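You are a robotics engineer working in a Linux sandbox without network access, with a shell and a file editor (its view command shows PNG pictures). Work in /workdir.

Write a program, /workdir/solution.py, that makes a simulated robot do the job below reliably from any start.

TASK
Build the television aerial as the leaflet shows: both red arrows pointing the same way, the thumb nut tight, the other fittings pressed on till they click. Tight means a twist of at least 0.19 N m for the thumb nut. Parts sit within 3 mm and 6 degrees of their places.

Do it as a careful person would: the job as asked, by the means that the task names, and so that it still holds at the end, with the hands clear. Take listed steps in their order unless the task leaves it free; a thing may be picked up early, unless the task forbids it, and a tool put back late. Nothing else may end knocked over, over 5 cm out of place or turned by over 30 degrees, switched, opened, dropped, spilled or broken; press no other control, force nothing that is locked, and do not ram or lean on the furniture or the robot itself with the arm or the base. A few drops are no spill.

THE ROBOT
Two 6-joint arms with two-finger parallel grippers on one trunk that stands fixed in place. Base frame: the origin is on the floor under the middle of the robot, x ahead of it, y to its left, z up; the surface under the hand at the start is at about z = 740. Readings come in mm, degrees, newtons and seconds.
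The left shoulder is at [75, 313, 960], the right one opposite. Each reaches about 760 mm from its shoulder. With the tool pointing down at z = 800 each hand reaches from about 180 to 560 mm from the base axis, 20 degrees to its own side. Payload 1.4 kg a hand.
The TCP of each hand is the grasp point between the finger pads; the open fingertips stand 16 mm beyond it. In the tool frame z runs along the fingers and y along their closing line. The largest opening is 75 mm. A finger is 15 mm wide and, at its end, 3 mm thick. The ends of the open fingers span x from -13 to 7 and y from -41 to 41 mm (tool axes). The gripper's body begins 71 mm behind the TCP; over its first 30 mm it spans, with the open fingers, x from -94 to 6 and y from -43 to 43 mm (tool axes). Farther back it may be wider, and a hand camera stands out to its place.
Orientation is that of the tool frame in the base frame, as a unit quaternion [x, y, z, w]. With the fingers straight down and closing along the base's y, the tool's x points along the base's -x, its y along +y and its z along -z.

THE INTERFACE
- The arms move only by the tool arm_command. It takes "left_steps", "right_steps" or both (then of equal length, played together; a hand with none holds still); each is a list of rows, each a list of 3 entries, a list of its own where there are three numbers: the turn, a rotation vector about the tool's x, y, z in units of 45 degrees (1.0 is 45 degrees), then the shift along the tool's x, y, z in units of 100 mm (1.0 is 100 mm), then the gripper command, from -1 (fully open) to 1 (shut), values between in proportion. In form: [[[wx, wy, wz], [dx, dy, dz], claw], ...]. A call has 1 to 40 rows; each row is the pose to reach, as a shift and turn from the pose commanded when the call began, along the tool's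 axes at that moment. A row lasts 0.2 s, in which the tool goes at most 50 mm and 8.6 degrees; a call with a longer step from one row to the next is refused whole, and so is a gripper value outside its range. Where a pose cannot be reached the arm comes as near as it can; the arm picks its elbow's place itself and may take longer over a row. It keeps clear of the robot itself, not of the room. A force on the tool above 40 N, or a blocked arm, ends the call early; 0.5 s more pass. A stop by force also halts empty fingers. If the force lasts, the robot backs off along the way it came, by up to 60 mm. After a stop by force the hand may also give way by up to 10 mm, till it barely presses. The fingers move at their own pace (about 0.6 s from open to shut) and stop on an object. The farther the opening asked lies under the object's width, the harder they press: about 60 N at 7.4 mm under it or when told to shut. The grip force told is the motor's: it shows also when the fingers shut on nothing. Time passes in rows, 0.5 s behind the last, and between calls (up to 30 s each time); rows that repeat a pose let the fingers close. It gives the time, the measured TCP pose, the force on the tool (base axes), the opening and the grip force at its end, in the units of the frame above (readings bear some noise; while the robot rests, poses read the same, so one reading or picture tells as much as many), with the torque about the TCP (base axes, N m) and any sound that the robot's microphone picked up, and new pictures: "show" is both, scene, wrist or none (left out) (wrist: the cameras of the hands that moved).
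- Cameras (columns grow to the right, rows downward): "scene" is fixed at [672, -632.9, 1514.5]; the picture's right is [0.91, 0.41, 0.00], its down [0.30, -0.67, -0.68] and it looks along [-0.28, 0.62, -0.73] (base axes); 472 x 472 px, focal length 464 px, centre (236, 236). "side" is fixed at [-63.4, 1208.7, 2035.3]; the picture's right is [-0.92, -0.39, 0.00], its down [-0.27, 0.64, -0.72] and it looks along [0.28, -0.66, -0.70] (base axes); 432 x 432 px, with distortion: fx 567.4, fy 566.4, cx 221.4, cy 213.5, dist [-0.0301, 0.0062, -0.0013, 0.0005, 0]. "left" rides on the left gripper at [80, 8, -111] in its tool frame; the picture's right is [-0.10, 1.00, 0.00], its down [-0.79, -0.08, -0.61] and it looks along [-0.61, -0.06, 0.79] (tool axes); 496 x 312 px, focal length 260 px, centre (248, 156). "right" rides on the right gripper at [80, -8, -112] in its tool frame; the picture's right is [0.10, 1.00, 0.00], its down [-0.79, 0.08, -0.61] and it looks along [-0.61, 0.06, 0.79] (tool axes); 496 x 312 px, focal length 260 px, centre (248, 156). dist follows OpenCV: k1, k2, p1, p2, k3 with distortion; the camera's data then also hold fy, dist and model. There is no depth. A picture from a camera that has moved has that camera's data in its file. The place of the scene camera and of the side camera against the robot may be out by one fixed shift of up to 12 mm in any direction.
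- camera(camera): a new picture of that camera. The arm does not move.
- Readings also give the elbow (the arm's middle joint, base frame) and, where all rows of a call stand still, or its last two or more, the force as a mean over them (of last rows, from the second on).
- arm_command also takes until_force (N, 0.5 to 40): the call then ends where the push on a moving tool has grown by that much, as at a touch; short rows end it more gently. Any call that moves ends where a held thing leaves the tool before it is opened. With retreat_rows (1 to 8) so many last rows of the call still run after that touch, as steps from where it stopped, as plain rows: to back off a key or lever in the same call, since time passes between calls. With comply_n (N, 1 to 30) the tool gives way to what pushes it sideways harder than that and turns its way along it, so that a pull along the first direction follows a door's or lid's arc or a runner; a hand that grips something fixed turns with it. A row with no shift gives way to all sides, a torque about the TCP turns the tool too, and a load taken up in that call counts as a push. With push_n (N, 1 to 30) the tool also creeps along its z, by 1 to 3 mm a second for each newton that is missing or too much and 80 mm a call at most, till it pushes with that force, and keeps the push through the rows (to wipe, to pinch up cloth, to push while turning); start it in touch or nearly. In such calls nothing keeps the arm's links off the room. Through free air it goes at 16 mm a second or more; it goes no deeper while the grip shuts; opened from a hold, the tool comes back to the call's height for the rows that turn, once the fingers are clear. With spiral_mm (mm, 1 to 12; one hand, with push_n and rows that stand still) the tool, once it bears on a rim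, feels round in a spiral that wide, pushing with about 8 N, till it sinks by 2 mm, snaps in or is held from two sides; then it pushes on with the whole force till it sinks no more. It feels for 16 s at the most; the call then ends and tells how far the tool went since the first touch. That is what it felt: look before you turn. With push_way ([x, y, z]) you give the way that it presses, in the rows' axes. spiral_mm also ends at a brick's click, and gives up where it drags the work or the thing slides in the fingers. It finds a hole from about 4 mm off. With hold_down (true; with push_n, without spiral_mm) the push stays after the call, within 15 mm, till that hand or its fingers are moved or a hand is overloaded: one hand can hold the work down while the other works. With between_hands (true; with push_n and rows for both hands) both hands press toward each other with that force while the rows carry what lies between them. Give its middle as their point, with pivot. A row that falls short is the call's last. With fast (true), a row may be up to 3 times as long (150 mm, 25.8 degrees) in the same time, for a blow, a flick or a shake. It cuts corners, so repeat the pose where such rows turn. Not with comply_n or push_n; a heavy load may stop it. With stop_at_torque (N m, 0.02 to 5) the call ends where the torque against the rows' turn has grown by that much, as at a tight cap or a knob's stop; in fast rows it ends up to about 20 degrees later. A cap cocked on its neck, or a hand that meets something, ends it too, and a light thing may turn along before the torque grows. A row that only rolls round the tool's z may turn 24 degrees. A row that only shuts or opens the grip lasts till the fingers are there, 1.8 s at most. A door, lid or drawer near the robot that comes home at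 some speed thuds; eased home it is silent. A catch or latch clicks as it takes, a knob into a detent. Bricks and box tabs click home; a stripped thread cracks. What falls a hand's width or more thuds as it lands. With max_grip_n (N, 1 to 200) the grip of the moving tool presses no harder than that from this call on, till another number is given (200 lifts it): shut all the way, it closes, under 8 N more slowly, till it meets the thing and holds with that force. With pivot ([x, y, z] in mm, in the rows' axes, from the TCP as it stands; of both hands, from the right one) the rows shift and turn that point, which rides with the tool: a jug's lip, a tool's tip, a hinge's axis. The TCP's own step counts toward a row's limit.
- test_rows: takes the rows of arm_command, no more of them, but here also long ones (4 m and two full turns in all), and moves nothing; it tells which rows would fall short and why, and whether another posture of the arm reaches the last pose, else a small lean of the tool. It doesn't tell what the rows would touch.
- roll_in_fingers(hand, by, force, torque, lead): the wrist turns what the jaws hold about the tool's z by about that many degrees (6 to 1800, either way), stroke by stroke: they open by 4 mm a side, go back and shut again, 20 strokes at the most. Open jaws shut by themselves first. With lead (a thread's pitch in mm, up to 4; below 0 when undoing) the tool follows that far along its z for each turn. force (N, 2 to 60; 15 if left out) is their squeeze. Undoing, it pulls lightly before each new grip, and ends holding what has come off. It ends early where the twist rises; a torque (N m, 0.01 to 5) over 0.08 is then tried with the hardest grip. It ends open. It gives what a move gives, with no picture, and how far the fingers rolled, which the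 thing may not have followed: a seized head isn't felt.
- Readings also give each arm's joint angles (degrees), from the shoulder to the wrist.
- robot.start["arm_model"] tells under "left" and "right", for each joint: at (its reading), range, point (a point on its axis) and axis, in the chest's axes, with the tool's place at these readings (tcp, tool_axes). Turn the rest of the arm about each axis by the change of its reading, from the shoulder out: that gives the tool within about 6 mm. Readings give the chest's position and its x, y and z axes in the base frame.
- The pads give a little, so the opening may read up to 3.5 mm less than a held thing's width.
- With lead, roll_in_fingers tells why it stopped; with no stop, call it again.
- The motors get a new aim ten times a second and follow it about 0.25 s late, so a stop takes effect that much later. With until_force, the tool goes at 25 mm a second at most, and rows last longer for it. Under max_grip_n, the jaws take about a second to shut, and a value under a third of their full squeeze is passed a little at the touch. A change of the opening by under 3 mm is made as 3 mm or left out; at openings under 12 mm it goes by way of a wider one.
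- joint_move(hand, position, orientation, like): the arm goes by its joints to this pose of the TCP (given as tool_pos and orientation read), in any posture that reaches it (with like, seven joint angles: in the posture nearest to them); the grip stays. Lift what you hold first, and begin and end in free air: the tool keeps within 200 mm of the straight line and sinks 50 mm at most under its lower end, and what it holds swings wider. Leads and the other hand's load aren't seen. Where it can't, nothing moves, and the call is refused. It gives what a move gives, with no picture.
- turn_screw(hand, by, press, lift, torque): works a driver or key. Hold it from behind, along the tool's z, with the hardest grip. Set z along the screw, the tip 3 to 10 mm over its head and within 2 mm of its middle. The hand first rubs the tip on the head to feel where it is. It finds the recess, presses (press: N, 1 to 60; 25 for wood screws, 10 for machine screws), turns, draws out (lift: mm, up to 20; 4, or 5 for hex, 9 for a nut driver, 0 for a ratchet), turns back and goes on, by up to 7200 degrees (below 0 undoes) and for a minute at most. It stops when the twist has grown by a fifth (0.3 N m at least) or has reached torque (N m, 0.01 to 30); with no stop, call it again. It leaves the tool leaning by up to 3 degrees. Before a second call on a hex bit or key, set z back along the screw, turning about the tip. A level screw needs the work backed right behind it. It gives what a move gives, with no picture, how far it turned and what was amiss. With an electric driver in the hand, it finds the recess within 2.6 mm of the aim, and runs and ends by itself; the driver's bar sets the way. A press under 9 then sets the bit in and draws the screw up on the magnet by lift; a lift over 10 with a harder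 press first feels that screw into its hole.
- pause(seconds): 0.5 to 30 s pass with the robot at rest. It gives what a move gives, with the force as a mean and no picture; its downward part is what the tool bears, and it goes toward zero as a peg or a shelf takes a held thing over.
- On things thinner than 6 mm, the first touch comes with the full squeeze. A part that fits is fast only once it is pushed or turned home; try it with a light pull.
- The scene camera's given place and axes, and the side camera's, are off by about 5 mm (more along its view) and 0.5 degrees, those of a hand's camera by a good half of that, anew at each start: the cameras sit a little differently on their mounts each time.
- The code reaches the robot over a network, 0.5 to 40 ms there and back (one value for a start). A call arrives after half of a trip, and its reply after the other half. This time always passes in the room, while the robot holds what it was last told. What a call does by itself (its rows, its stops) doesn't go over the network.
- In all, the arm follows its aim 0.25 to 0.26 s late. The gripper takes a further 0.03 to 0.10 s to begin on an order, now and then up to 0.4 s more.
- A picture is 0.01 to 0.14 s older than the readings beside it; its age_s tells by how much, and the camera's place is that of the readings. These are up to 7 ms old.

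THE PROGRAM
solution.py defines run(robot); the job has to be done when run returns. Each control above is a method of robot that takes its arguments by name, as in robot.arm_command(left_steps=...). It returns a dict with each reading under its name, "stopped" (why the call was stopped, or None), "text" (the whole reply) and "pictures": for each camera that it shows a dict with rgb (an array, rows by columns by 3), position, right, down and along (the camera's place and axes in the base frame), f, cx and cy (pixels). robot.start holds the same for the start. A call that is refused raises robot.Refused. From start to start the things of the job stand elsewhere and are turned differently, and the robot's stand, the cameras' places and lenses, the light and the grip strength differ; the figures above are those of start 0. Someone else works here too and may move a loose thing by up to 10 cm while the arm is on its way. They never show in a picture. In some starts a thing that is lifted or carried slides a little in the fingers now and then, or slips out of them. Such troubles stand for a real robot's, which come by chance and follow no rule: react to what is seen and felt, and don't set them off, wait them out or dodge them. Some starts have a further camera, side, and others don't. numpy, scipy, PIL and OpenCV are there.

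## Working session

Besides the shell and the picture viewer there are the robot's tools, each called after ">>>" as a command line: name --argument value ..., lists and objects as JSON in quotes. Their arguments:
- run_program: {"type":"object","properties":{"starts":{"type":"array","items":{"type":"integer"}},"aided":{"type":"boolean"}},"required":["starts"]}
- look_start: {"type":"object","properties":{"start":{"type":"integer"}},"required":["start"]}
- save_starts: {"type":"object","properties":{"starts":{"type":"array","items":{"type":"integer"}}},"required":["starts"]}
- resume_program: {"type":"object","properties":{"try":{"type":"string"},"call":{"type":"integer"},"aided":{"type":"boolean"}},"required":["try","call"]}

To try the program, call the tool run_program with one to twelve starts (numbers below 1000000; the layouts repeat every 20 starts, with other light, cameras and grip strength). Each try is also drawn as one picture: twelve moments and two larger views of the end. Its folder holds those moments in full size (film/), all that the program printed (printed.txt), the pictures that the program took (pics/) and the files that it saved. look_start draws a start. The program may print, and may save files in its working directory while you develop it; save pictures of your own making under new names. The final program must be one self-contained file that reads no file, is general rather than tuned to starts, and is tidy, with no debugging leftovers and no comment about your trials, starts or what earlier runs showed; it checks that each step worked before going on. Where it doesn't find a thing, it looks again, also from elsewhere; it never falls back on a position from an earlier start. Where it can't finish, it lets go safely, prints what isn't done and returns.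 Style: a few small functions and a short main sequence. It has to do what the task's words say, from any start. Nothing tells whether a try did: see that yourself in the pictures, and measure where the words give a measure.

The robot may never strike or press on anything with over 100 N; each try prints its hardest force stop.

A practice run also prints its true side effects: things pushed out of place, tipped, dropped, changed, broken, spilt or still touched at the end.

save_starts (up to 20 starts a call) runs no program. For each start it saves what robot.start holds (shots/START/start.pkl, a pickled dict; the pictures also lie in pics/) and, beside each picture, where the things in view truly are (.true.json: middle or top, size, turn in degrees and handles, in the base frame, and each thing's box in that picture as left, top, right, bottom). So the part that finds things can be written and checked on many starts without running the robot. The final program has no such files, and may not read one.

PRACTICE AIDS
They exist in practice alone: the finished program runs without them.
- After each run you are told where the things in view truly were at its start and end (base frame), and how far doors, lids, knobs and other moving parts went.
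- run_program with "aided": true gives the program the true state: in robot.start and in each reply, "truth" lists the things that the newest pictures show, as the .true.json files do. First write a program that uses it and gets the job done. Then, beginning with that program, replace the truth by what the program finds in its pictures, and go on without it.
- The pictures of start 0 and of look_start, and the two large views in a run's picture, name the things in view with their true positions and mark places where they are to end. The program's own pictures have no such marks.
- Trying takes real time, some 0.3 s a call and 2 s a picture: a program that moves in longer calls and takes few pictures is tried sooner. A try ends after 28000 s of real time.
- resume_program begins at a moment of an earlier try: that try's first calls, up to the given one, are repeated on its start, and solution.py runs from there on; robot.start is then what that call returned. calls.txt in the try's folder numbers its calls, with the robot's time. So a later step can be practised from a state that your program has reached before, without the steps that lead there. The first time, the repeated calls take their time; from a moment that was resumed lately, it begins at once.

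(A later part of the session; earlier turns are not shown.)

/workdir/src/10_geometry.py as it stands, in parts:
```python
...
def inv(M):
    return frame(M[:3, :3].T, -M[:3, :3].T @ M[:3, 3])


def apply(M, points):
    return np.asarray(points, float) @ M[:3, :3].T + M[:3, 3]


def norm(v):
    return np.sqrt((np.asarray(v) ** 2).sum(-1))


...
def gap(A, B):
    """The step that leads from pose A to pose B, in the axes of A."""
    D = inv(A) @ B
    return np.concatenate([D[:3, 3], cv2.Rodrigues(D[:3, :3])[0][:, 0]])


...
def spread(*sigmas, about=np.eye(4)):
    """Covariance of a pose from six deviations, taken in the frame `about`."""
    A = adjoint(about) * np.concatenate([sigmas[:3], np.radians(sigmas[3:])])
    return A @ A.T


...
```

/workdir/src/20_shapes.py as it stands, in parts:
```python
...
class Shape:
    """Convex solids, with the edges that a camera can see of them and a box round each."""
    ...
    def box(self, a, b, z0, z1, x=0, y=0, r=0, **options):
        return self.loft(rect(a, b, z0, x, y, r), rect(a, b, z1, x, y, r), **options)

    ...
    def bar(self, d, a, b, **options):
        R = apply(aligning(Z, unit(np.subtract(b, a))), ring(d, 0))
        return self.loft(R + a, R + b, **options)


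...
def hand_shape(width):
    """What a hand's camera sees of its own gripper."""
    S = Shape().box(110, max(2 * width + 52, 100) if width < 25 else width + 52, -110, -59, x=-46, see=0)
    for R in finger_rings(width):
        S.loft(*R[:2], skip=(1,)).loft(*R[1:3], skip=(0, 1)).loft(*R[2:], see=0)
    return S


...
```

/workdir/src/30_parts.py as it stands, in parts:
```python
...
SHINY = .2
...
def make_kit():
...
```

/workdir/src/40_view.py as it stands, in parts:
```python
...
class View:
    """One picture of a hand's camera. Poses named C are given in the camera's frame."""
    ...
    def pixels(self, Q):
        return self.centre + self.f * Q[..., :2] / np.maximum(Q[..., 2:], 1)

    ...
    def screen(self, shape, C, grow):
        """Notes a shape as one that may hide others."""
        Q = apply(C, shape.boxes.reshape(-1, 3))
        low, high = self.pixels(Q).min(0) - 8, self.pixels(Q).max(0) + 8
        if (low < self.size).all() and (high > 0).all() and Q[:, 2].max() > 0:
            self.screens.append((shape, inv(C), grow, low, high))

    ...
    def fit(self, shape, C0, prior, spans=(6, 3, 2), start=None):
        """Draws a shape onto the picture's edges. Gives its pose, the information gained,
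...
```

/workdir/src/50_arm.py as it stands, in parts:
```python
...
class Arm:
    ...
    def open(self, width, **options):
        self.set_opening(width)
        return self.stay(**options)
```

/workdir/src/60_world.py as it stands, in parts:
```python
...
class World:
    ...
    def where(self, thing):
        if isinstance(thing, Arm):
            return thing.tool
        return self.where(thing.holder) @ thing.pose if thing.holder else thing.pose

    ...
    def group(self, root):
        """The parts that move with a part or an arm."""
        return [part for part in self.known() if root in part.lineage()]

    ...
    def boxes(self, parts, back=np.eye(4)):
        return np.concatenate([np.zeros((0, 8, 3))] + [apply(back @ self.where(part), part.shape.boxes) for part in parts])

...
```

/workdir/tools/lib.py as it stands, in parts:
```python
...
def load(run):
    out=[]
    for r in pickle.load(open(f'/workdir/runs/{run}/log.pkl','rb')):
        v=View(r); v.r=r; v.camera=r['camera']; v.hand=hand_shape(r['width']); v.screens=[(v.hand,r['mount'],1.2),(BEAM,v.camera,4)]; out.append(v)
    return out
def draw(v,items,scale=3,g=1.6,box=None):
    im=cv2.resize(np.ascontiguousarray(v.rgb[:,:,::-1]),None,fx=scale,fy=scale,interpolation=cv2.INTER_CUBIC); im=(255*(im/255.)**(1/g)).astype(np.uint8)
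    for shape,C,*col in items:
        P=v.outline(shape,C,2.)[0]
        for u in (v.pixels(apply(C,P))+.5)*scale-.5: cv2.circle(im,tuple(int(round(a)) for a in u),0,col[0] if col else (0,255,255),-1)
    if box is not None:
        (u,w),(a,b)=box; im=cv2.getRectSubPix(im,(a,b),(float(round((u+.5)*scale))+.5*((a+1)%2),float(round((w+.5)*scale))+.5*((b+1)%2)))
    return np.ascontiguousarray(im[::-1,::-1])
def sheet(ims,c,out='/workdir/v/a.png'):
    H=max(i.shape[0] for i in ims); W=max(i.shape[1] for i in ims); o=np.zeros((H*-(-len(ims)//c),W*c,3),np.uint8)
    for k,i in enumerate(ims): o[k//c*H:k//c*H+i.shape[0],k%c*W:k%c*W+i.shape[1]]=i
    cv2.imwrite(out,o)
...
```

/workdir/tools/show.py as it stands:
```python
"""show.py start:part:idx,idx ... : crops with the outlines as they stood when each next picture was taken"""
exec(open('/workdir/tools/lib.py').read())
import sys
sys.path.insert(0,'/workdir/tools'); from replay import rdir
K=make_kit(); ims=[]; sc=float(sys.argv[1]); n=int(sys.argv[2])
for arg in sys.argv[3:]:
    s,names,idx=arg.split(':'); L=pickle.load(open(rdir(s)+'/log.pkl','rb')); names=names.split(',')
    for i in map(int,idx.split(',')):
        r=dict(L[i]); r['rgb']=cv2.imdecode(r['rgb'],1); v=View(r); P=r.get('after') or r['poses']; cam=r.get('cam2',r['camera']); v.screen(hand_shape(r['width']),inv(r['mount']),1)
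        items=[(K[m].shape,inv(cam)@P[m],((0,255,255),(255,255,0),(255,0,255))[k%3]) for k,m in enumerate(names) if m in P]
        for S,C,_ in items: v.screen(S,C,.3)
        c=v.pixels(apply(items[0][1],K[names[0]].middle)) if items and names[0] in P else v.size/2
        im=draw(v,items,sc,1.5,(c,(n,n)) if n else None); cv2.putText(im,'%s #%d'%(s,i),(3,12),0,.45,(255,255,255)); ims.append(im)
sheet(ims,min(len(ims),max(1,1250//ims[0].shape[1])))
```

```bash
cd /workdir; cp solution.py /tmp/sol37.py; for s in 26 27; do ./lg $s 2000 175 | awk '/SAVED dipole/{f=1} f' | grep -v "see #" | head -34; done
```

```text
 670.1 SAVED dipole call 294
 674.2 examine True reflector(514 -222 797 y177 t0) T(519 -223 797 y-1 t0 z748) #83 q0.62 lead9.00 odds0.0 n1
 674.2 plan reflector right final 15 [31, 31] [9. 48. 68. 54. 2. 12.] [36. 15. 91. 67. -6. -26.] cpu0.1
 683.1 hold 15.0 [0.6 -0.4 0.7] [1.23 0. -0.43 0. -0.41 -0. ]
 685.6 load #86 refl0.61 [1.78 0.2 -3.21 -0.03 0.32 0.05] 14.7
 690.8 load #87 foot0.69 boom0.84 refl0.57 [1.51 0.21 -3.28 -0.05 0.51 0.11] 14.7 (array([-0.5, -3. , 5.9]),)
 692.4 load #88 foot0.75 boom0.87 refl0.52 [1.27 0.29 -3.21 -0. 0.68 0.17] 14.7 (array([-0.9, -3. , 6. ]),)
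 697.3 above [-0.38 -0.18 2.04 0.04 0.38 -0.18] [0.07 0.41 -0.04 -0. 0.12 -0.14]
 712.8 wiped [-0.09 2.45 10.34 1.33 0.75 -0.35] [0.2 0.1 10.8]
 715.2 load #89 foot0.70 boom0.82 refl0.56 [1.47 0.23 -3.26 -0.05 0.51 0.23] 14.7 (array([-0.7, -2.2, 6.1]),)
 720.2 above [-1.14 0.31 1.92 0.33 0.58 -0.03] [-0.05 0.63 -0.35 0.39 -0.03 -0.09]
 728.5 wiped [-0.43 1.49 9.87 0.55 0.55 -0.31] [-2. -0.9 12.5]
 741.8 wiped [-2.19 2.52 9.52 0.39 1.32 0.02] [-0.2 -1.5 15.8]
 744.3 load #90 foot0.70 boom0.83 refl0.57 [2.38 0.21 -3.32 -0.06 -0.06 0.23] 14.7 (array([0.2, -2.1, 6. ]),)
 747.0 above [-0.06 0.35 1.59 0.1 0.16 0.05] [0.04 0.19 0.12 -0.13 0.01 0.09]
 758.7 wiped [-17.64 6.12 7.04 1.02 3.19 0.19] [0.5 1.1 16.5]
 769.0 TROUBLE something is in the way of the reflector reflector(352 -97 927 y-114 t8) T(350 -100 923 y68 t13 z861)
 777.2 TROUBLE the reflector has slipped out of the fingers reflector(424 -200 803 y179 t7) T(420 -199 800 y90 t8 z737)
 803.4 TROUBLE the right arm was stopped on its way reflector(406 -220 797 y15 t0) T(439 -229 838 y30 t33 z738)
 808.2 examine False reflector:none T(404 -190 847 y16 t15 z772) #95 None
 821.5 TROUBLE the right arm was stopped on its way reflector(419 -238 797 y16 t0) T(410 -220 857 y4 t12 z786)
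 830.4 examine False reflector:none T(398 -234 855 y106 t13 z784) #98 None
 845.0 examine False reflector:none T(427 -215 844 y60 t38 z739) #101 None
 859.2 TROUBLE the right arm was stopped on its way reflector:none T(542 -254 839 y-14 t22 z753)
 893.2 TROUBLE the right arm was stopped on its way reflector:none T(261 -157 831 y165 t31 z734)
 917.7 examine False reflector:none T(549 -277 837 y135 t32 z739) #116 None
 932.4 TROUBLE the right arm was stopped on its way reflector(406 -381 789 y121 t0) T(406 -381 825 y-165 t23 z738)
 939.9 TROUBLE the right arm was stopped on its way reflector(406 -381 789 y121 t0) T(406 -381 823 y-165 t22 z738)
 947.5 TROUBLE the right arm was stopped on its way reflector(406 -381 789 y121 t0) T(406 -381 823 y-166 t22 z738)
 955.0 TROUBLE the right arm was stopped on its way reflector(406 -381 789 y121 t0) T(406 -381 823 y-166 t22 z738)
 962.6 TROUBLE the right arm was stopped on its way reflector(406 -381 789 y121 t0) T(406 -380 822 y-166 t21 z738)
 970.1 Traceback (most recent call last):
<run_path>.Trouble: the reflector could not be put in place

 679.6 SAVED dipole call 315
 683.7 examine True reflector(557 -376 797 y-179 t1) T(555 -378 797 y0 t0 z748) #90 q0.66 lead9.00 odds0.0 n1
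 683.7 plan reflector right final 9.6 [25.6, 25.6] [-7. 55. 56. 67. 20. 82.] [22. 26. 78. 58. 2. 8.] cpu0.0
 692.6 hold 9.1 [-1. 0.4 -0.8] [0. -0.39 -2.97 -0.18 -0. -0. ]
 695.3 load #93 refl0.66 [0.49 0.73 -0.33 0.43 -0.22 -0.54] 9.1
 701.3 load #94 mast0.95 boom0.77 refl0.57 [-0.11 -0.53 -0.51 -0.6 0.16 -0.33] 9.1 (array([1.7, -0.4, 3.9]),)
 703.0 load #95 mast0.90 boom0.77 refl0.56 [-0.3 -1.07 -0.65 -1.1 0.27 -0.19] 9.1 (array([1.4, -0.3, 4. ]),)
 707.0 above [0.22 -1.55 -1.56 -0.18 0.01 0.04] [0.02 0.16 -0.55 0.22 0.06 0.05]
 709.4 rim [-0.11 -1.39 4.85] -> [0.05 -2.14 5.92] [1. 0. 3.6]
 723.3 wiped [0.07 4.41 11.08 1.74 0. -0.08] [-2.2 0.3 5.9]
 726.0 load #96 mast0.91 boom0.77 refl0.57 [-0.42 -1.93 -0.32 -1.31 0.37 -0.06] 9.1 (array([1. , -0.9, 4.2]),)
 727.2 load #97 mast0.94 boom0.78 refl0.57 [-0.5 -1.88 -0.52 -1.32 0.42 0.06] 9.1 (array([1. , -0.7, 4.1]),)
 728.5 load #98 mast0.92 boom0.77 refl0.54 [-0.57 -1.73 -0.61 -1.36 0.45 0.16] 9.1 (array([1. , -0.9, 3.8]),)
 733.4 above [-0.87 2.48 1.99 0.48 0.24 -0.02] [0.04 0.07 0.26 0.18 0.16 -0.05]
 745.1 wiped [-1.36 1.92 10.23 1.17 0.26 0.11] [-1.6 0. 7.5]
 758.3 wiped [-1.76 1.71 10.18 1.21 0.64 -0.06] [1.3 0.2 9.8]
 760.8 load #99 mast0.96 boom0.76 refl0.56 [-0.71 -1.73 -0.63 -1.46 0.54 0.16] 9.1 (array([0.8, -0.5, 3.7]),)
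 765.7 above [-0.54 2.05 1.71 0.49 0.07 0.08] [-0.03 0.17 0.05 0.28 0.01 0.04]
 777.5 wiped [1.81 1.74 9.74 1.03 -0.23 0.15] [0.6 1.3 12.2]
 790.6 wiped [0.04 1.13 9.26 0.81 -0.27 -0.21] [-1. 0.3 12.5]
 793.1 load #100 mast0.95 boom0.76 refl0.55 [-0.78 -1.76 -0.65 -1.58 0.59 0.19] 9.1 (array([1.8, -0.5, 3.4]),)
 798.0 above [-0.11 1.41 1.45 0.35 0.07 0.16] [0.04 0.16 0.03 0.18 0.09 0.17]
 809.7 wiped [-1.92 0.72 9.9 1.14 0.83 0.08] [-0.8 -1.6 15.8]
 822.8 wiped [1.24 1.11 9.59 1.29 0.12 0.07] [0.1 -0.5 17.6]
 825.3 load #101 mast0.95 boom0.74 refl0.60 [-0.75 -1.78 -0.73 -1.64 0.57 0.19] 9.1 (array([1.1, -0.4, 3.8]),)
 830.2 above [1.25 1.38 2.31 0.48 0.02 -0.17] [0.17 0.35 -0.07 0.2 -0.05 0.01]
 841.8 wiped [18.15 2.03 -1.61 -0.08 -4.01 -0.1 ] [-0.1 -1.7 14.6]
 852.4 pressed False [100.19 -67.64 -119.95 -18.23 -24.04 -1.37]
 852.4 entered [100.19 -67.64 -119.95 -18.23 -24.04 -1.37] [0.3 4.3 16. ]
 867.7 confirm False #104 refl0.10 [0. 0. 2. 0. 0. 0.]
 867.7 TROUBLE the reflector isn't where it was reflector(454 -145 921 y98 t2) T(428 -212 746 y-125 t91 z735)
 891.1 examine True reflector(428 -210 747 y-114 t92) T(428 -212 746 y-125 t91 z735) #109 q0.57 lead2.46 odds0.0 n3
 891.1 TROUBLE no way was found to move the reflector reflector(428 -210 747 y-114 t92) T(428 -212 746 y-125 t91 z735)
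 905.8 examine True reflector(427 -209 747 y-119 t91) T(428 -212 746 y-125 t91 z735) #112 q0.59 lead3.04 odds0.0 n3
```

```bash
cd /workdir; cat > tools/sum.py <<'EOF'
import sys,glob,re,numpy as np
pat=sys.argv[1]
names='mast knob boom washer nut dipole reflector lid red orange yellow green blue purple white'.split()
R={n:[] for n in names}
for d in sorted(glob.glob('/workdir/runs/%s*/log.txt'%pat)):
    cur=None
    for l in open(d):
        w=l.split()
        if len(w)>2 and w[1]=='plan': cur=w[2]; ee=None; wipes=0; kind=w[4]
        if cur is None: continue
        m=re.search(r'array\(\[([^\]]*)\]\),\)',l)
        if m and 'load' in l: ee=[float(x) for x in m.group(1).split(',')]
        if 'wiped' in l: wipes+=1
        if 'entered' in l:
            z=float(re.search(r'\[([^\]]*)\]',l).group(1).split()[2])
            R[cur].append('%s:w%d z%.0f%s'%(d.split('start')[1].split('/')[0],wipes,z,'(%.0f %.0f %.0f)'%tuple(ee) if ee and len(sys.argv)>2 else '')); wipes=0
for n in names:
    if R[n] and (len(sys.argv)<3 or n in sys.argv[2:]): print(n,' | '.join(R[n]).replace('-0 ','0 '))
EOF
python tools/sum.py 037; python tools/sum.py 03[67] reflector dipole lid
```

```text
mast 20:w0 z1 | 21:w1 z0 | 22:w0 z-1 | 23:w0 z2 | 26:w0 z-2 | 27:w0 z1 | 28:w1 z0
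knob 20:w1 z0 | 21:w0 z1 | 21:w1 z2 | 22:w0 z0 | 23:w1 z1 | 26:w1 z0 | 27:w0 z0 | 28:w1 z2
boom 20:w0 z2 | 21:w0 z1 | 22:w1 z2 | 23:w0 z1 | 26:w0 z-1 | 27:w1 z0 | 28:w0 z1
washer 20:w0 z0 | 21:w0 z0 | 22:w0 z-1 | 23:w0 z-1 | 26:w0 z-1 | 27:w0 z0 | 28:w0 z-0
dipole 20:w1 z0 | 21:w0 z-1 | 22:w0 z-1 | 23:w0 z-1 | 26:w0 z0 | 27:w0 z-1 | 28:w0 z-1
reflector 20:w1 z1 | 21:w1 z0 | 22:w0 z0 | 23:w1 z0 | 27:w8 z-120 | 28:w0 z0
lid 20:w0 z-1 | 21:w0 z-1 | 22:w0 z0 | 23:w0 z-1 | 28:w0 z-1
red 20:w1 z0 | 21:w3 z0 | 22:w0 z-1 | 23:w0 z-2 | 28:w2 z-1
orange 20:w1 z0 | 21:w1 z0 | 22:w2 z0 | 23:w1 z0 | 28:w1 z0
yellow 20:w1 z0 | 21:w1 z0 | 22:w3 z0 | 23:w0 z-2 | 28:w2 z-0
green 20:w1 z-1 | 21:w0 z-1 | 22:w0 z-1 | 23:w0 z-2 | 28:w0 z-2
blue 20:w1 z-1 | 21:w8 z0 | 22:w0 z-2 | 23:w0 z-2 | 28:w0 z-3
purple 20:w0 z-1 | 21:w1 z0 | 22:w0 z-1 | 23:w0 z-2 | 28:w2 z-1
white 20:w0 z-1 | 21:w2 z-1 | 22:w0 z-1 | 23:w1 z1 | 28:w1 z-0
dipole 22:w0 z-2(-1 1 -1) | 23:w0 z1(1 -1 0) | 24:w0 z-0(-1 1 0) | 25:w0 z1(1 -1 1) | 20:w1 z-0(0 0 1) | 21:w0 z-1(0 1 -0) | 22:w0 z-1(1 0 0) | 23:w0 z-1(0 0 0) | 26:w0 z-0(0 0 -0) | 27:w0 z-1(2 0 -1) | 28:w0 z-1(1 0 -0)
reflector 23:w0 z2(-1 -1 2) | 24:w0 z3(-2 -1 4) | 25:w1 z1(1 -2 2) | 20:w1 z1(0 -2 3) | 21:w1 z-0(1 0 2) | 22:w0 z-0(1 -1 1) | 23:w1 z0(-1 -1 3) | 27:w8 z-120(1 0 4) | 28:w0 z0(1 0 1)
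lid 24:w0 z3(-2 0 0) | 25:w0 z1(1 -1 1) | 20:w0 z-1(0 0 -0) | 21:w0 z-1(0 -1 -0) | 22:w0 z0(1 0 -0) | 23:w0 z-1(0 0 0) | 28:w0 z-1(2 0 -1)
```

```bash
cd /workdir; python tools/show.py 1.0 0 26:reflector,boom:85,86,88 27:reflector,boom:92,93,95 2>&1 | tail -3
```

```text
(no output)
```

View /workdir/v/a.png

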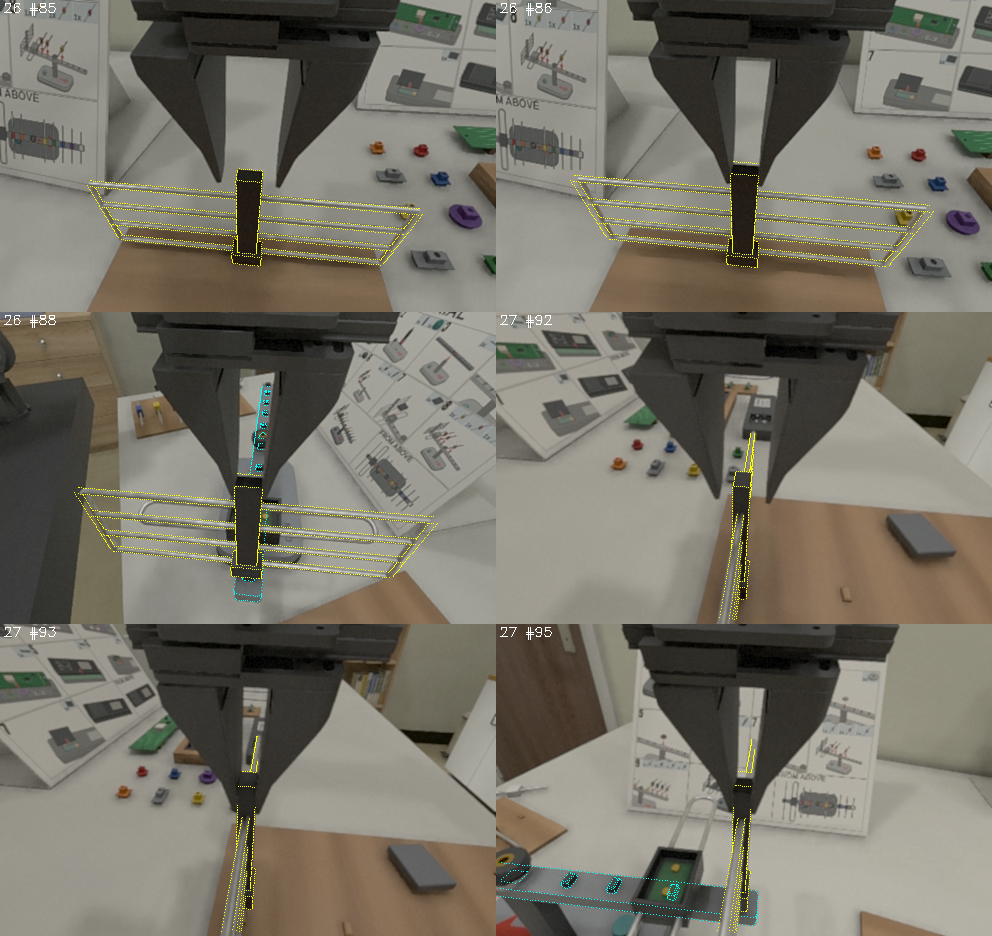

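```bash
cd /workdir; cat tools/show.py tools/st.py | head -60; python - <<'EOF'
import json,glob
for t in json.load(open(glob.glob('/workdir/shots/20/pics/*scene*.true.json')[0] if glob.glob('/workdir/shots/20/pics/*scene*.true.json') else glob.glob('/workdir/shots/*/pics/*scene*.true.json')[0])):
    if 'refl' in t['name'] or 'lid' in t['name']: print(t)
EOF
```

```text
"""show.py start:part:idx,idx ... : crops with the outlines as they stood when each next picture was taken"""
exec(open('/workdir/tools/lib.py').read())
import sys
sys.path.insert(0,'/workdir/tools'); from replay import rdir
K=make_kit(); ims=[]; sc=float(sys.argv[1]); n=int(sys.argv[2])
for arg in sys.argv[3:]:
    s,names,idx=arg.split(':'); L=pickle.load(open(rdir(s)+'/log.pkl','rb')); names=names.split(',')
    for i in map(int,idx.split(',')):
        r=dict(L[i]); r['rgb']=cv2.imdecode(r['rgb'],1); v=View(r); P=r.get('after') or r['poses']; cam=r.get('cam2',r['camera']); v.screen(hand_shape(r['width']),inv(r['mount']),1)
        items=[(K[m].shape,inv(cam)@P[m],((0,255,255),(255,255,0),(255,0,255))[k%3]) for k,m in enumerate(names) if m in P]
        for S,C,_ in items: v.screen(S,C,.3)
        c=v.pixels(apply(items[0][1],K[names[0]].middle)) if items and names[0] in P else v.size/2
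        im=draw(v,items,sc,1.5,(c,(n,n)) if n else None); cv2.putText(im,'%s #%d'%(s,i),(3,12),0,.45,(255,255,255)); ims.append(im)
sheet(ims,min(len(ims),max(1,1250//ims[0].shape[1])))
# st.py: state(file) -> world, without robot
import sys,glob,pickle
exec(''.join(open(f).read() for f in sorted(glob.glob('/workdir/src/[1-8]*.py'))))
np.set_printoptions(precision=2,suppress=True,linewidth=200)
class Fake:
    start=pickle.load(open('/workdir/shots/0/start.pkl','rb'))
def state(f):
    w=World(Fake); S=pickle.load(open(f,'rb')); w.P,w.area,w.fence=S['P'],S['area'],S['fence']
    for a,d in zip(w.arms,S['arms']): vars(a).update(d)
    for n,(pose,last,h,*f) in S['parts'].items(): p=w.parts[n]; p.pose,p.last,p.holder,p.fitted=pose,last,h and w.parts[h],f[0] if f else bool(h)
    return wTraceback (most recent call last):
  File "<stdin>", line 3, in <module>
TypeError: string indices must be integers, not 'str'
```

```bash
cd /workdir; cat tools/lib.py | head -30; cat > tools/refl.py <<'EOF'
exec(open('/workdir/tools/lib.py').read())
import glob,sys
K=make_kit(); R=[]
for d in sorted(glob.glob('/workdir/runs/03[67]_*/log.pkl')):
    L=pickle.load(open(d,'rb')); n=0
    for i,r in enumerate(L):
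        P=r.get('after') or r['poses']
        if 'reflector' not in P or 'cam2' not in r: continue
        C=inv(r['cam2'])@P['reflector']; m=apply(C,K['reflector'].middle)
        if norm(m)>260 or m[2]<.85*norm(m) or i<13: continue
        r=dict(r); r['rgb']=cv2.imdecode(r['rgb'],1); v=View(r); v.screen(hand_shape(r['width']),inv(r['mount']),1.2)
        for o in P:
            if o!='reflector': v.screen(K[o].shape,inv(r['cam2'])@P[o],.5)
        C2,H,q,np_=v.fit(K['reflector'].shape,C,np.linalg.inv(spread(3,3,3,1,1,1)),(4,3,2))
        if q>.45 and n<9: R.append((v,C2,d[14:25],i)); n+=1
print(len(R))
def shape(p):
    S=Shape().box(p['ha'],p['hb'],0,p['hz']).box(p['pa'],p['pb'],p['hz'],p['top'])
    for k in range(4): S.bar(p['d'],(p['x'],-p['w'],p['z%d'%k]),(p['x'],p['w'],p['z%d'%k]),skip=(0,1),see=SHINY)
    for y in (-p['w'],p['w']): S.bar(p['e'],(p['x'],y,p['z0']),(p['x'],y,p['z3']),skip=(0,1),see=SHINY)
    return S
p=dict(ha=13.8,hb=23,hz=14.5,pa=9.4,pb=14.8,top=98,d=3.8,x=0,w=105.4,z0=12,z1=34,z2=56,z3=78,e=3.2)
# residual per edge group
def groups(pts):
    g=np.where(np.abs(pts[:,1])>102,'side',np.where(np.abs(pts[:,1])>12,'bar',np.where(pts[:,2]<.1,'bottom',np.where(pts[:,2]>97.9,'top',np.where(pts[:,2]<14.6,'hub','post')))))
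    return g
def score(S,refit):
    tot=0
    for k,(v,C,_,_) in enumerate(R):
        C2,H,q,n=v.fit(S,C,np.linalg.inv(spread(6,6,6,2,2,2)),(3,2))
        if refit: R[k]=(v,C2,*R[k][2:])
        tot+=q
    return tot/len(R)
best=score(shape(p),True); print(best)
for it in range(2):
    for k in ('top','hz','z0','z1','z2','z3','d','e','ha','hb','pa','pb','w'):
        for s in (1,-1):
            moved=False
            while True:
                q={**p,k:p[k]+s*(.8 if it==0 else .4)}; v=score(shape(q),False)
                if v>best+2e-4: p=q; best=v; moved=True
                else: break
            if moved: best=score(shape(p),True); break
    print(round(best,3),{k:round(v,1) for k,v in p.items()},flush=True)
print([t['reflector'] for t in [L[0]['truth'],L[8]['truth']] if 'reflector' in t][:1])
EOF
OMP_NUM_THREADS=1 timeout 550 python tools/refl.py
```

```text
import glob as _g
exec(''.join(open(f).read() for f in sorted(_g.glob('/workdir/src/[1-8]*.py')))+open('/workdir/exp/common.py').read())
def load(run):
    out=[]
    for r in pickle.load(open(f'/workdir/runs/{run}/log.pkl','rb')):
        v=View(r); v.r=r; v.camera=r['camera']; v.hand=hand_shape(r['width']); v.screens=[(v.hand,r['mount'],1.2),(BEAM,v.camera,4)]; out.append(v)
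    return out
def draw(v,items,scale=3,g=1.6,box=None):
    im=cv2.resize(np.ascontiguousarray(v.rgb[:,:,::-1]),None,fx=scale,fy=scale,interpolation=cv2.INTER_CUBIC); im=(255*(im/255.)**(1/g)).astype(np.uint8)
    for shape,C,*col in items:
        P=v.outline(shape,C,2.)[0]
        for u in (v.pixels(apply(C,P))+.5)*scale-.5: cv2.circle(im,tuple(int(round(a)) for a in u),0,col[0] if col else (0,255,255),-1)
    if box is not None:
        (u,w),(a,b)=box; im=cv2.getRectSubPix(im,(a,b),(float(round((u+.5)*scale))+.5*((a+1)%2),float(round((w+.5)*scale))+.5*((b+1)%2)))
    return np.ascontiguousarray(im[::-1,::-1])
def sheet(ims,c,out='/workdir/v/a.png'):
    H=max(i.shape[0] for i in ims); W=max(i.shape[1] for i in ims); o=np.zeros((H*-(-len(ims)//c),W*c,3),np.uint8)
    for k,i in enumerate(ims): o[k//c*H:k//c*H+i.shape[0],k%c*W:k%c*W+i.shape[1]]=i
    cv2.imwrite(out,o)
def start_truth(s):
    import json; th={}
    for f in _g.glob(f'/workdir/shots/{s%20}/pics/*.true.json'): th.update(truths({'truth':json.load(open(f))['things']}))
    return th
def calibrate(build,theta,obs,sig=1.5,iters=10,spans=(4,2),fixed=()):
    names=[k for k in theta if k not in fixed]; t0=dict(theta)
    for it in range(iters):
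        cache={}; n=len(names); A=np.eye(n)/sig**2; b=-np.array([theta[k]-t0[k] for k in names])/sig**2; gs=[]; rs=[]
        for o in obs:
            arg=o.get('arg')
            if arg not in cache: cache[arg]=[build(theta,arg)]+[build({**theta,k:theta[k]+.02},arg) for k in names]
100
0.6315789091499032
0.656 {'ha': 13.8, 'hb': 23, 'hz': 15.3, 'pa': 9.4, 'pb': 14.8, 'top': 97.2, 'd': 3.8, 'x': 0, 'w': 103.8, 'z0': 11.2, 'z1': 34, 'z2': 56, 'z3': 78, 'e': 3.2}
0.665 {'ha': 13.4, 'hb': 23.4, 'hz': 15.3, 'pa': 9.0, 'pb': 14.8, 'top': 97.2, 'd': 3.8, 'x': 0, 'w': 103.4, 'z0': 11.6, 'z1': 34, 'z2': 56, 'z3': 78, 'e': 3.2}
[{'name': 'reflector grid', 'centre': [455.0, -278.0, 797.0], 'size': [14.0, 214.0, 98.0], 'yaw': 0.0, 'tilt': 0, 'foot_top_z': [748.0, 846.0]}]
```

```bash
cd /workdir; cat > /tmp/r2.py <<'EOF'
src=open('/workdir/tools/refl.py').read()
exec(src[:src.index('best=score')])
q={'ha': 13.4, 'hb': 23.4, 'hz': 15.3, 'pa': 9.0, 'pb': 14.8, 'top': 97.2, 'd': 3.8, 'x': 0, 'w': 103.4, 'z0': 11.6, 'z1': 34, 'z2': 56, 'z3': 78, 'e': 3.2}
S0,S1=shape(p),shape(q); out={}
for v,C,d,i in R:
    A=v.fit(S0,C,np.linalg.inv(spread(6,6,6,2,2,2)),(3,2,2,2)); B=v.fit(S1,C,np.linalg.inv(spread(6,6,6,2,2,2)),(3,2,2,2))
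    out.setdefault(d,[]).append('%d:%.1f'%(i,gap(A[0],B[0])[2]))
for d,o in out.items(): print(d,*o)
v,C,d,i=[r for r in R if r[2].startswith('037_start26')][4]
C=v.fit(S1,C,np.linalg.inv(spread(6,6,6,2,2,2)),(3,2,2,2))[0]
ims=[]
for pt in ((0,104,70),(0,104,15),(0,0,92),(0,0,5)):
    c=v.pixels(apply(C,pt)); ims+=[draw(v,[],7,1.5,(c,(300,300))),draw(v,[(S1,C)],7,1.5,(c,(300,300)))]
sheet(ims[::2]+ims[1::2],4); print(i)
EOF
python /tmp/r2.py
```

```text
100
036_start20 79:0.2
036_start22 85:0.5 86:0.9 87:2.4 94:3.4 95:2.2 96:1.8 97:1.4 98:1.7 99:1.4
036_start23 70:2.0 71:2.4 77:3.1 78:2.1 79:0.0 80:1.9 81:0.0 82:-0.0 83:-0.9
036_start24 14:2.7 15:-0.5 91:2.9 92:2.3 94:1.9 95:2.5 96:1.0 97:1.8 98:1.1
036_start25 72:0.9 79:1.8 80:3.2 81:3.2 82:2.5 83:2.3 84:2.1 85:3.7 90:0.9
037_start20 65:0.2 93:1.5 94:2.1 95:1.8 96:2.2 100:1.3 101:0.4 102:-0.1 103:0.2
037_start21 83:-0.1 84:2.2 90:2.0 93:1.5 94:-0.1 95:-0.4 96:0.7 101:1.2 102:1.0
037_start22 84:1.1 85:2.1 91:1.1 92:1.4 93:1.7 94:1.9 95:0.9 96:1.3 97:1.7
037_start23 74:2.3 75:2.5 81:2.8 82:2.1 83:0.0 84:-0.4 85:-0.1 86:-0.0 87:-0.9
037_start26 76:1.5 77:2.3 83:1.2 84:2.7 85:2.0 86:1.9 87:-1.2 88:-0.6 89:0.1
037_start27 56:-0.7 90:2.0 91:4.0 92:2.9 93:1.7 94:-0.5 95:2.9 96:2.8 97:0.1
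037_start28 74:1.6 75:2.3 81:0.9 82:4.3 83:4.9 84:0.8 85:1.2 86:1.5 87:4.1
85
```

View /workdir/v/a.png

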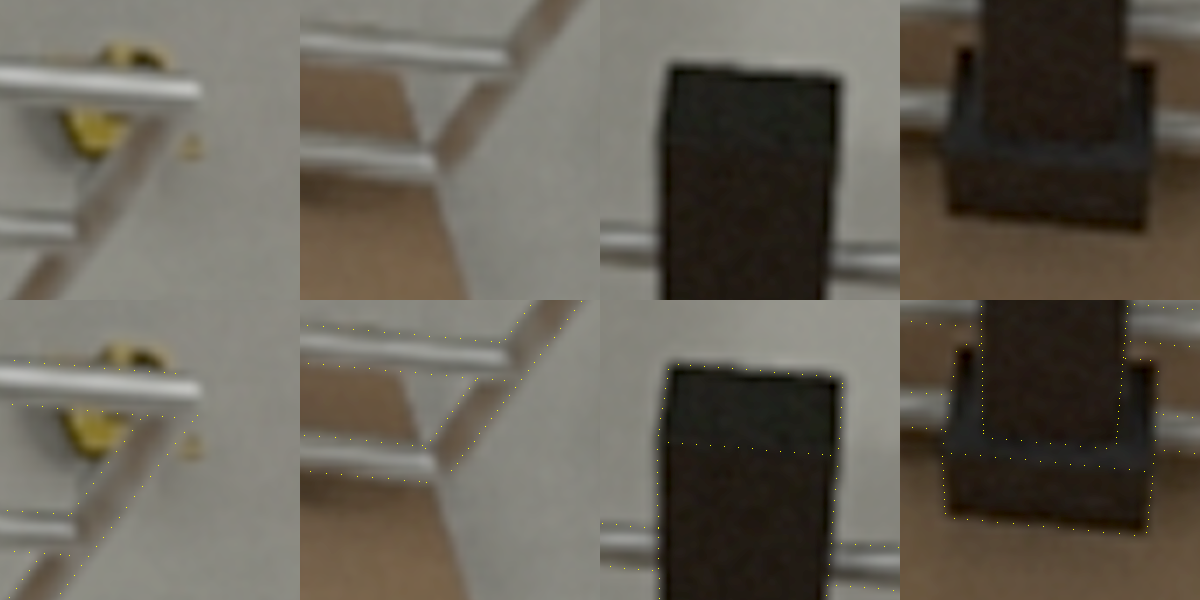

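```bash
cd /workdir; cat > /tmp/r3.py <<'EOF'
exec(open('/workdir/tools/lib.py').read())
import glob
K=make_kit()
def cen(n,M): B=K[n].shape.boxes.reshape(-1,3); return apply(M,(B.min(0)+B.max(0))/2)
for d,idx in (('037_start26',range(80,90)),('037_start27',range(88,97)),('036_start24',range(91,99))):
    L=pickle.load(open('/workdir/runs/%s/log.pkl'%d,'rb'))
    for i in idx:
        r=dict(L[i]); P=r.get('after') or r['poses']; T=r['truth']; s='%s #%d '%(d[-2:],i)
        for n in ('reflector','boom','foot'):
            if n in T: s+=' %s %s'%(n[:4],(cen(n,P[n])-T[n]['centre']).round(0).astype(int))
        if 'reflector' in T:
            r['rgb']=cv2.imdecode(r['rgb'],1); v=View(r); v.screen(hand_shape(r['width']),inv(r['mount']),1.2); C=inv(r['cam2'])@P['reflector']
            C2,H,q,n=v.fit(K['reflector'].shape,C,np.linalg.inv(spread(6,6,6,2,2,2)),(4,3,2,2)); s+=' free %s q%.2f'%((gap(C,C2)*[1,1,1,57,57,57]).round(1),q)+' z%s'%T['reflector']['foot_top_z']
        print(s)
EOF
python /tmp/r3.py
```

```text
26 #80  refl [-2 -1  0] boom [-3  2  1] foot [-4  2  0] free [ 0.6 -0.4 -2.   0.6  0.3  0.1] q0.57 z[748.0, 846.0]
26 #81  refl [-2 -1  0] boom [-3  2  1] foot [-4  2  0] free [ 0.9 -0.6 -2.   0.4  0.3 -0. ] q0.61 z[748.0, 846.0]
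26 #82  refl [-2 -1  0] boom [-2  1  1] foot [-4  2  0] free [ 1.  -1.  -2.3  0.2  0.5 -0.2] q0.62 z[748.0, 846.0]
26 #83  refl [-5  1  0] boom [-2  1  1] foot [-4  2  0] free [-0.6  0.2 -0.   0.3  0.7 -0.3] q0.62 z[748.0, 846.0]
26 #84  refl [-5  0  0] boom [-2  1  1] foot [-4  2  0] free [-0.8 -0.3 -1.6 -0.2 -0.2  0.7] q0.70 z[748.0, 846.0]
26 #85  refl [-5  0  0] boom [-2  1  1] foot [-4  2  0] free [-0.6 -0.2 -1.2 -0.1 -0.1  0.5] q0.61 z[748.0, 846.0]
26 #86  refl [-8  0  3] boom [-2  1  1] foot [-4  2  0] free [-2.5 -0.2 -4.9 -0.  -0.7 -0.1] q0.61 z[762.0, 860.0]
26 #87  refl [-2 -2  7] boom [-2  1  1] foot [-4  1  0] free [-0.3 -0.  -0.4 -0.   0.1  0.1] q0.56 z[893.0, 993.0]
26 #88  refl [-3 -2  7] boom [-2  1  1] foot [-4  1  0] free [-0.8 -0.  -1.  -0.1  0.9 -0.3] q0.53 z[875.0, 977.0]
26 #89  refl [-2 -2  7] boom [-2  0  1] foot [-4  1  0] free [-1.5 -0.2 -2.7 -0.1  0.1 -0.2] q0.56 z[876.0, 975.0]
27 #88  refl [1 2 0] boom [-1  2  0] foot [-1  3  0] free [ 0.2 -0.8 -0.6  0.1  0.1 -0.1] q0.72 z[748.0, 846.0]
27 #89  refl [1 2 0] boom [-2  2  0] foot [-2  3  0] free [ 0.9 -0.6 -1.2 -0.1  0.2 -0.1] q0.67 z[748.0, 846.0]
27 #90  refl [2 2 0] boom [-2  2  0] foot [-2  3  0] free [-1.6  3.3 -2.6 -0.9 -0.6  0.8] q0.67 z[748.0, 846.0]
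27 #91  refl [2 3 0] boom [-2  2  0] foot [-2  3  0] free [-0.   0.5  0.8  1.1  0.1 -0.7] q0.68 z[748.0, 846.0]
27 #92  refl [2 2 0] boom [-2  2  0] foot [-2  3  0] free [ 0.1  1.1 -0.3  0.7 -0.  -0.5] q0.66 z[748.0, 846.0]
27 #93  refl [2 2 0] boom [-2  2  0] foot [-2  3  0] free [ 0.   0.4 -0.6 -0.3  0.  -0.1] q0.66 z[777.0, 876.0]
27 #94  refl [0 2 4] boom [-1  2  0] foot [-2  3  0] free [-0.5  0.9 -2.2 -0.4  0.3  0.5] q0.54 z[894.0, 995.0]
27 #95  refl [0 2 4] boom [-1  2  0] foot [-2  3  0] free [-0.3 -1.1  0.9 -1.7  0.1  1. ] q0.53 z[875.0, 975.0]
27 #96  refl [0 1 4] boom [-1  2  0] foot [-2  3  0] free [-0.3  1.9 -2.4 -0.3  0.1  0.3] q0.57 z[875.0, 977.0]
24 #91  refl [3 4 0] boom [ 3 -1 -2] foot [ 1 -1 -1] free [ 0.6 -0.8 -1.4 -0.2  0.  -0.1] q0.62 z[748.0, 846.0]
24 #92  refl [1 3 0] boom [ 3 -1 -2] foot [ 1 -1 -1] free [-2.1  0.3 -3.   0.4  0.2  0.1] q0.64 z[748.0, 846.0]
24 #93  refl [1 3 0] boom [ 3 -1 -2] foot [ 1 -1 -1] free [-3.8 -1.6  2.9  0.4  0.9 -0. ] q0.44 z[748.0, 846.0]
24 #94  refl [-2  2  0] boom [ 3 -1 -2] foot [ 1 -1 -1] free [ 1.2  0.  -2.6  0.   0.2  0. ] q0.66 z[748.0, 846.0]
24 #95  refl [-3  0  0] boom [ 4 -1 -2] foot [ 1 -1 -1] free [ 1.8 -0.2 -3.8 -0.   0.5  0.1] q0.68 z[748.0, 846.0]
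24 #96  refl [-3 -2  0] boom [ 4 -2 -2] foot [ 1 -1 -1] free [ 0.6 -0.4 -1.4 -0.1  0.1 -0.1] q0.59 z[748.0, 846.0]
24 #97  refl [-3 -2 -1] boom [ 4 -1 -2] foot [ 1 -1 -1] free [ 1.1  0.1 -2.1  0.   0.5  0.2] q0.61 z[768.0, 868.0]
24 #98  refl [ 2 -2  3] boom [ 4 -1 -2] foot [ 1 -1 -1] free [ 0.5  0.1 -0.9  0.1  0.2  0.3] q0.61 z[896.0, 995.0]
```

```bash
cd /workdir; cat > seg <<'EOF'
#!/bin/bash
# seg start from-pattern to-pattern [width]
/workdir/lg $1 5000 ${4:-150} | awk -v a="$2" -v b="$3" '$0~a{f=1} f{print} f&&$0~b{exit}' | grep -v "SAVED\|^==" | sed 's/(array(\[/E[/; s/\]),)/]/; s/,//g; s/\. / /g; s/\.\]/]/g'
EOF
chmod +x seg; ./seg 20 "plan mast" "SITS" | grep -v "see #"; echo; ./seg 22 "plan washer" SITS | grep -v "see #"
```

```text
 58.3 plan mast right final 24.6 [40.6 40.6] [17 27 104 40 3 19] [34 51 63 57 -5 -26] cpu0.2
 68.5 hold 24.1 [0.3 0.8 1.3] [-0 0.66 -0.62 -0.1 0 -0 ]
 71.2 load #17 foot0.79 mast0.78 [-0.67 -0.02 0.87 -0.74 0.43 -0.02] 24.1
 75.2 load #18 foot0.89 mast0.76 [-0.75 0.49 1.42 -0.72 0.47 -0.08] 24.1 E[1.4 -0.4 0 ]
 76.8 load #19 foot0.88 mast0.78 [-0.89 1.56 1.69 -0.26 0.54 -0.14] 24.1 E[0.5 -1.1 0.2]
 80.8 above [-0.36 0.24 -1.49 -0.05 0.08 -0.02] [0.02 0.14 -0.6 0.54 -0.05 0.01]
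 83.1 rim [-1.32 -1.08 20.29] -> [-1.32 -1.21 20.09] [3 1.1 4.7]
 92.9 TROUBLE something is in the way of the mast mast(454 -47 835 y151 t9) T(459 -51 836 y-29 t9 z768)
 101.3 load #20 foot0.76 mast0.81 [0.2 7.53 3.24 3.08 -0.15 -0.12] 24.1
 110.0 examine True mast(371 -124 807 y-1 t1) T(379 -129 807 y0 t0 z740) #21 q0.82 lead3.08 odds0.0 n1
 110.0 plan mast right final 15.6 [31.6 31.6] [29 26 108 38 4 29] [32 52 62 62 8 60] cpu0.2
 122.3 hold 15.0 [-0.5 0.2 0.2] [-0.13 0 0.6 0 -0.04 -0 ]
 125.0 load #24 foot0.81 mast0.46 [-1.88 -0.39 0.6 -0.32 1.07 0.72] 15.0
 128.6 load #25 foot0.74 mast0.45 [-2.2 -0.31 1.18 -0.28 1.01 0.89] 15.0 E[-0.2 0.4 9.5]
 130.4 load #26 foot0.72 mast0.43 [-2.49 -0.29 1.5 -0.25 0.98 0.86] 15.0 E[-0.3 0.6 9.9]
 131.8 load #27 foot0.72 mast0.46 [-2.59 -0.32 1.68 -0.26 0.85 0.68] 15.0 E[-0.3 0.3 9.7]
 133.1 load #28 foot0.72 mast0.42 [-2.75 -0.3 1.91 -0.23 0.84 0.61] 15.0 E[-0.5 0.5 9.9]
 139.2 above [-1.02 -1.02 5.19 0.06 -0.09 0.02] [-0.07 0.73 -0.12 -0.52 -0.06 -0.05]
 141.6 TROUBLE the mast doesn't go in mast(460 -41 842 y-29 t0) T(468 -46 834 y-29 t3 z767)
 149.6 load #29 foot0.79 mast0.41 [-2.77 -0.39 1.99 -0.29 0.78 0.57] 15.0
 158.7 examine True mast(378 -119 807 y178 t0) T(384 -122 807 y-1 t0 z740) #30 q0.83 lead4.75 odds0.0 n1
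 158.7 plan mast right final 24.6 [40.6 40.6] [28 23 111 36 -17 -59] [32 42 79 41 -10 -27] cpu0.1
 169.0 hold 24.1 [0.3 0.2 1.4] [-0 0.53 1.86 0.31 0 -0 ]
 171.6 load #33 foot0.78 mast0.82 [0.15 -0.73 1.03 -0.47 -0.1 -0.03] 24.1
 174.4 load #34 foot0.90 mast0.80 [0.18 -0.33 1.25 -0.41 -0.14 -0.06] 24.1 E[0.2 -0.5 0.3]
 176.0 load #35 foot0.91 mast0.85 [0.19 -0.13 1.4 -0.39 -0.15 -0.05] 24.1 E[-0.1 -1  0.5]
 179.5 above [-0.14 0.46 0.85 0.01 -0.08 0.17] [0.09 0.04 0.13 -0.26 0.14 0.23]
 189.7 ! right None ['heard: snap'] False [-2.1 -2.8 12.5] 24.1
 191.0 pressed True [0.22 0.57 1.09 0.59 0.61 -0.25]
 191.0 entered [0.22 0.57 1.09 0.59 0.61 -0.25] [-1.8 -1 0.8]
 193.8 confirm True #36 foot0.93 mast0.85 [0.08 -0.1 -0.02 -0.19 0.16 -0.33]
 193.8 SITS mast(464 -41 814 y-29 t1) T(468 -45 815 y-29 t0 z748) [0.08 -0.1 -0.02 -0.19 0.16 -0.33]

 285.1 plan washer right final 25 [41 41] [7 16 148 -8 3 6] [44 53 51 52 2 7] cpu0.2
 292.4 hold 24.1 [-2.1 0.1 3.2] [-2.09 0 -2.88 0 0.34 -0 ]
 295.3 load #47 foot0.72 wash0.70 [0.26 0.1 1.12 0.77 1.26 0.01] 24.1
 300.3 load #48 foot0.85 mast0.73 boom0.69 wash0.73 [-0.08 0.11 1.22 0.09 1.84 0.02] 24.1 E[1.1 -0.8 0.6]
 302.0 load #49 foot0.83 mast0.90 boom0.72 wash0.39 [-0.13 0.14 1.25 0.01 1.59 0.05] 24.1 E[0.8 -0.7 0.6]
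 303.4 load #50 foot0.82 mast0.86 boom0.68 wash0.74 [-0.18 0.16 1.28 -0.09 1.6 0.1 ] 24.1 E[0.8 -0.7 0.4]
 307.7 above [0.17 0.94 0.06 -0 0.07 0.03] [-0.1 -0.22 0.44 -0.29 -0.02 -0.06]
 310.0 rim [0.23 0.28 9.85] -> [-0.95 0.16 10.69] [0.2 0.7 2 ]
 320.7 TROUBLE something is in the way of the washer washer(449 66 871 y36 t7) T(455 67 873 y-162 t4 z870)
 327.3 TROUBLE the right arm was stopped on its way washer(442 79 868 y-8 t20) T(455 68 873 y139 t2 z870)
 335.0 load #51 foot0.63 wash0.46 [-0.3 -0.08 7.19 -0.82 0.96 0.44] 23.5
 352.8 examine True washer(347 121 742 y0 t0) T(351 120 742 y149 t0 z740) #52 q0.63 lead9.00 odds0.0 n1
 352.8 plan washer left final 25 [41 41] [-24 37 113 30 0 -70] [-36 46 64 72 0 93] cpu0.1
 359.8 hold 24.1 [0.3 0 3.2] [0.43 0.43 -2.8 0.25 -0.25 -0 ]
 362.7 load #55 foot0.65 wash0.64 [0.27 0.43 0.29 -0.13 0.97 -0.01] 24.1
 370.7 load #56 foot0.64 mast0.65 boom0.58 wash0.56 [0.21 0.48 0.28 -0.4 1.4 0 ] 24.1 E[0.2 -0.1 -0.5]
 372.6 load #57 foot0.65 mast0.63 boom0.62 wash0.68 [0.18 0.45 0.32 -0.47 1.34 -0.02] 24.1 E[-0.2 -0.1 0.2]
 374.8 above [0.25 0.45 -1.7 -0.18 -0.28 -0.15] [0.04 -0.46 0.42 -0.29 -0.05 -0.11]
 382.8 pressed False [1.22 1.22 -0.87 0.32 0.5 -0 ]
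 382.8 entered [1.22 1.22 -0.87 0.32 0.5 -0 ] [0.3 -0.5 0.5]
 385.6 confirm True #58 foot0.66 mast0.27 boom0.68 wash0.67 [-0.01 0.35 0.62 0.03 0.15 -0 ]
 385.6 SITS washer(453 69 873 y66 t1) T(455 67 873 y-25 t0 z870) [-0.01 0.35 0.62 0.03 0.15 -0 ]
```

```bash
cd /workdir; cat tools/calls.py | head -30; python tools/calls.py 22 303 321 | cut -c1-170
```

```text
# calls.py START t0 t1 : the calls in a time window with commanded and read joints
exec(open('/workdir/tools/st.py').read())
run=sorted(glob.glob('/workdir/runs/*_start%s'%sys.argv[1]))[-1]; tape=pickle.load(open(run+'/tape.pkl','rb'))
W=[(float(a),float(b)) for a,b in zip(sys.argv[2::2],sys.argv[3::2])]
def pose(r,h):
    x=np.array(r[h+'_orientation'],float); return shift(r[h+'_tool_pos'])@turn(unit(x[:3]),2*np.degrees(np.arctan2(norm(x[:3]),x[3])))
np.set_printoptions(precision=1)
for i,(n,k,r) in enumerate(tape):
    if n=='arm_command' and any(a<=r['t']<=b for a,b in W):
        h='left' if 'left_steps' in k else 'right'; rows=k[h+'_steps']
        print(i,r['t'],h[0],len(rows),inverse(h,pose(r,h)),np.array(r[h+'_tool_pos']).round(),np.array(r[h+'_ft_force']),r[h+'_width'],r['stopped'] or '',*[l[:230] for l in r['text'].split('\n') if not l.startswith(('t:','left_','right_','chest','truth','pic')) and len(l)>3 and ('reach' in l or 'heard' in l or 'short' in l)])
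128 303.4 r 2 [42.6 50.6 49.8 53.4  0.6  0.2] [460.  66. 908.] [-1.  -0.4 -0.3] 24.1 
129 304.8 r 3 [42.6 50.8 50.2 53.3  0.3 -0.3] [459.  66. 903.] [-1.4 -0.7 -0.9] 24.1 
130 305.8 r 2 [42.8 51.1 49.3 53.7  0.6  0. ] [460.  67. 904.] [-1.8 -1.8 -0.7] 24.1 
131 306.7 r 2 [42.6 51.3 49.1 53.9  0.6  0. ] [460.  66. 904.] [-1.4 -0.5 -0.7] 24.1 
132 307.7 r 2 [42.8 51.3 49.2 53.8  0.7  0.2] [459.  67. 904.] [-0.4  1.   0.4] 24.1 
133 310.0 r 9 [42.7 50.5 51.9 51.5  0.7  0.1] [460.  67. 899.] [0.2 0.7 2. ] 24.1 
134 311.6 r 5 [42.7 50.6 50.4 53.   0.7  0.1] [459.  66. 904.] [-1.3 -0.8 -0.2] 24.1 
135 313.7 r 8 [44.3 60.6 34.  65.2  4.6 -0.3] [456.  68. 889.] [0.8 1.5 7.5] 24.1 
136 316.1 r 9 [44.1 61.8 31.7 66.9  4.6 -0. ] [457.  66. 889.] [0.1 0.4 5.6] 24.1 
137 318.4 r 9 [44.1 61.6 32.1 66.6  4.6 -0.2] [457.  66. 889.] [2.1 2.  8.5] 24.1 
138 320.7 r 9 [44.1 61.6 32.1 66.8  4.6  0. ] [456.  66. 888.] [-0.9 -0.6  8.5] 24.1 
```

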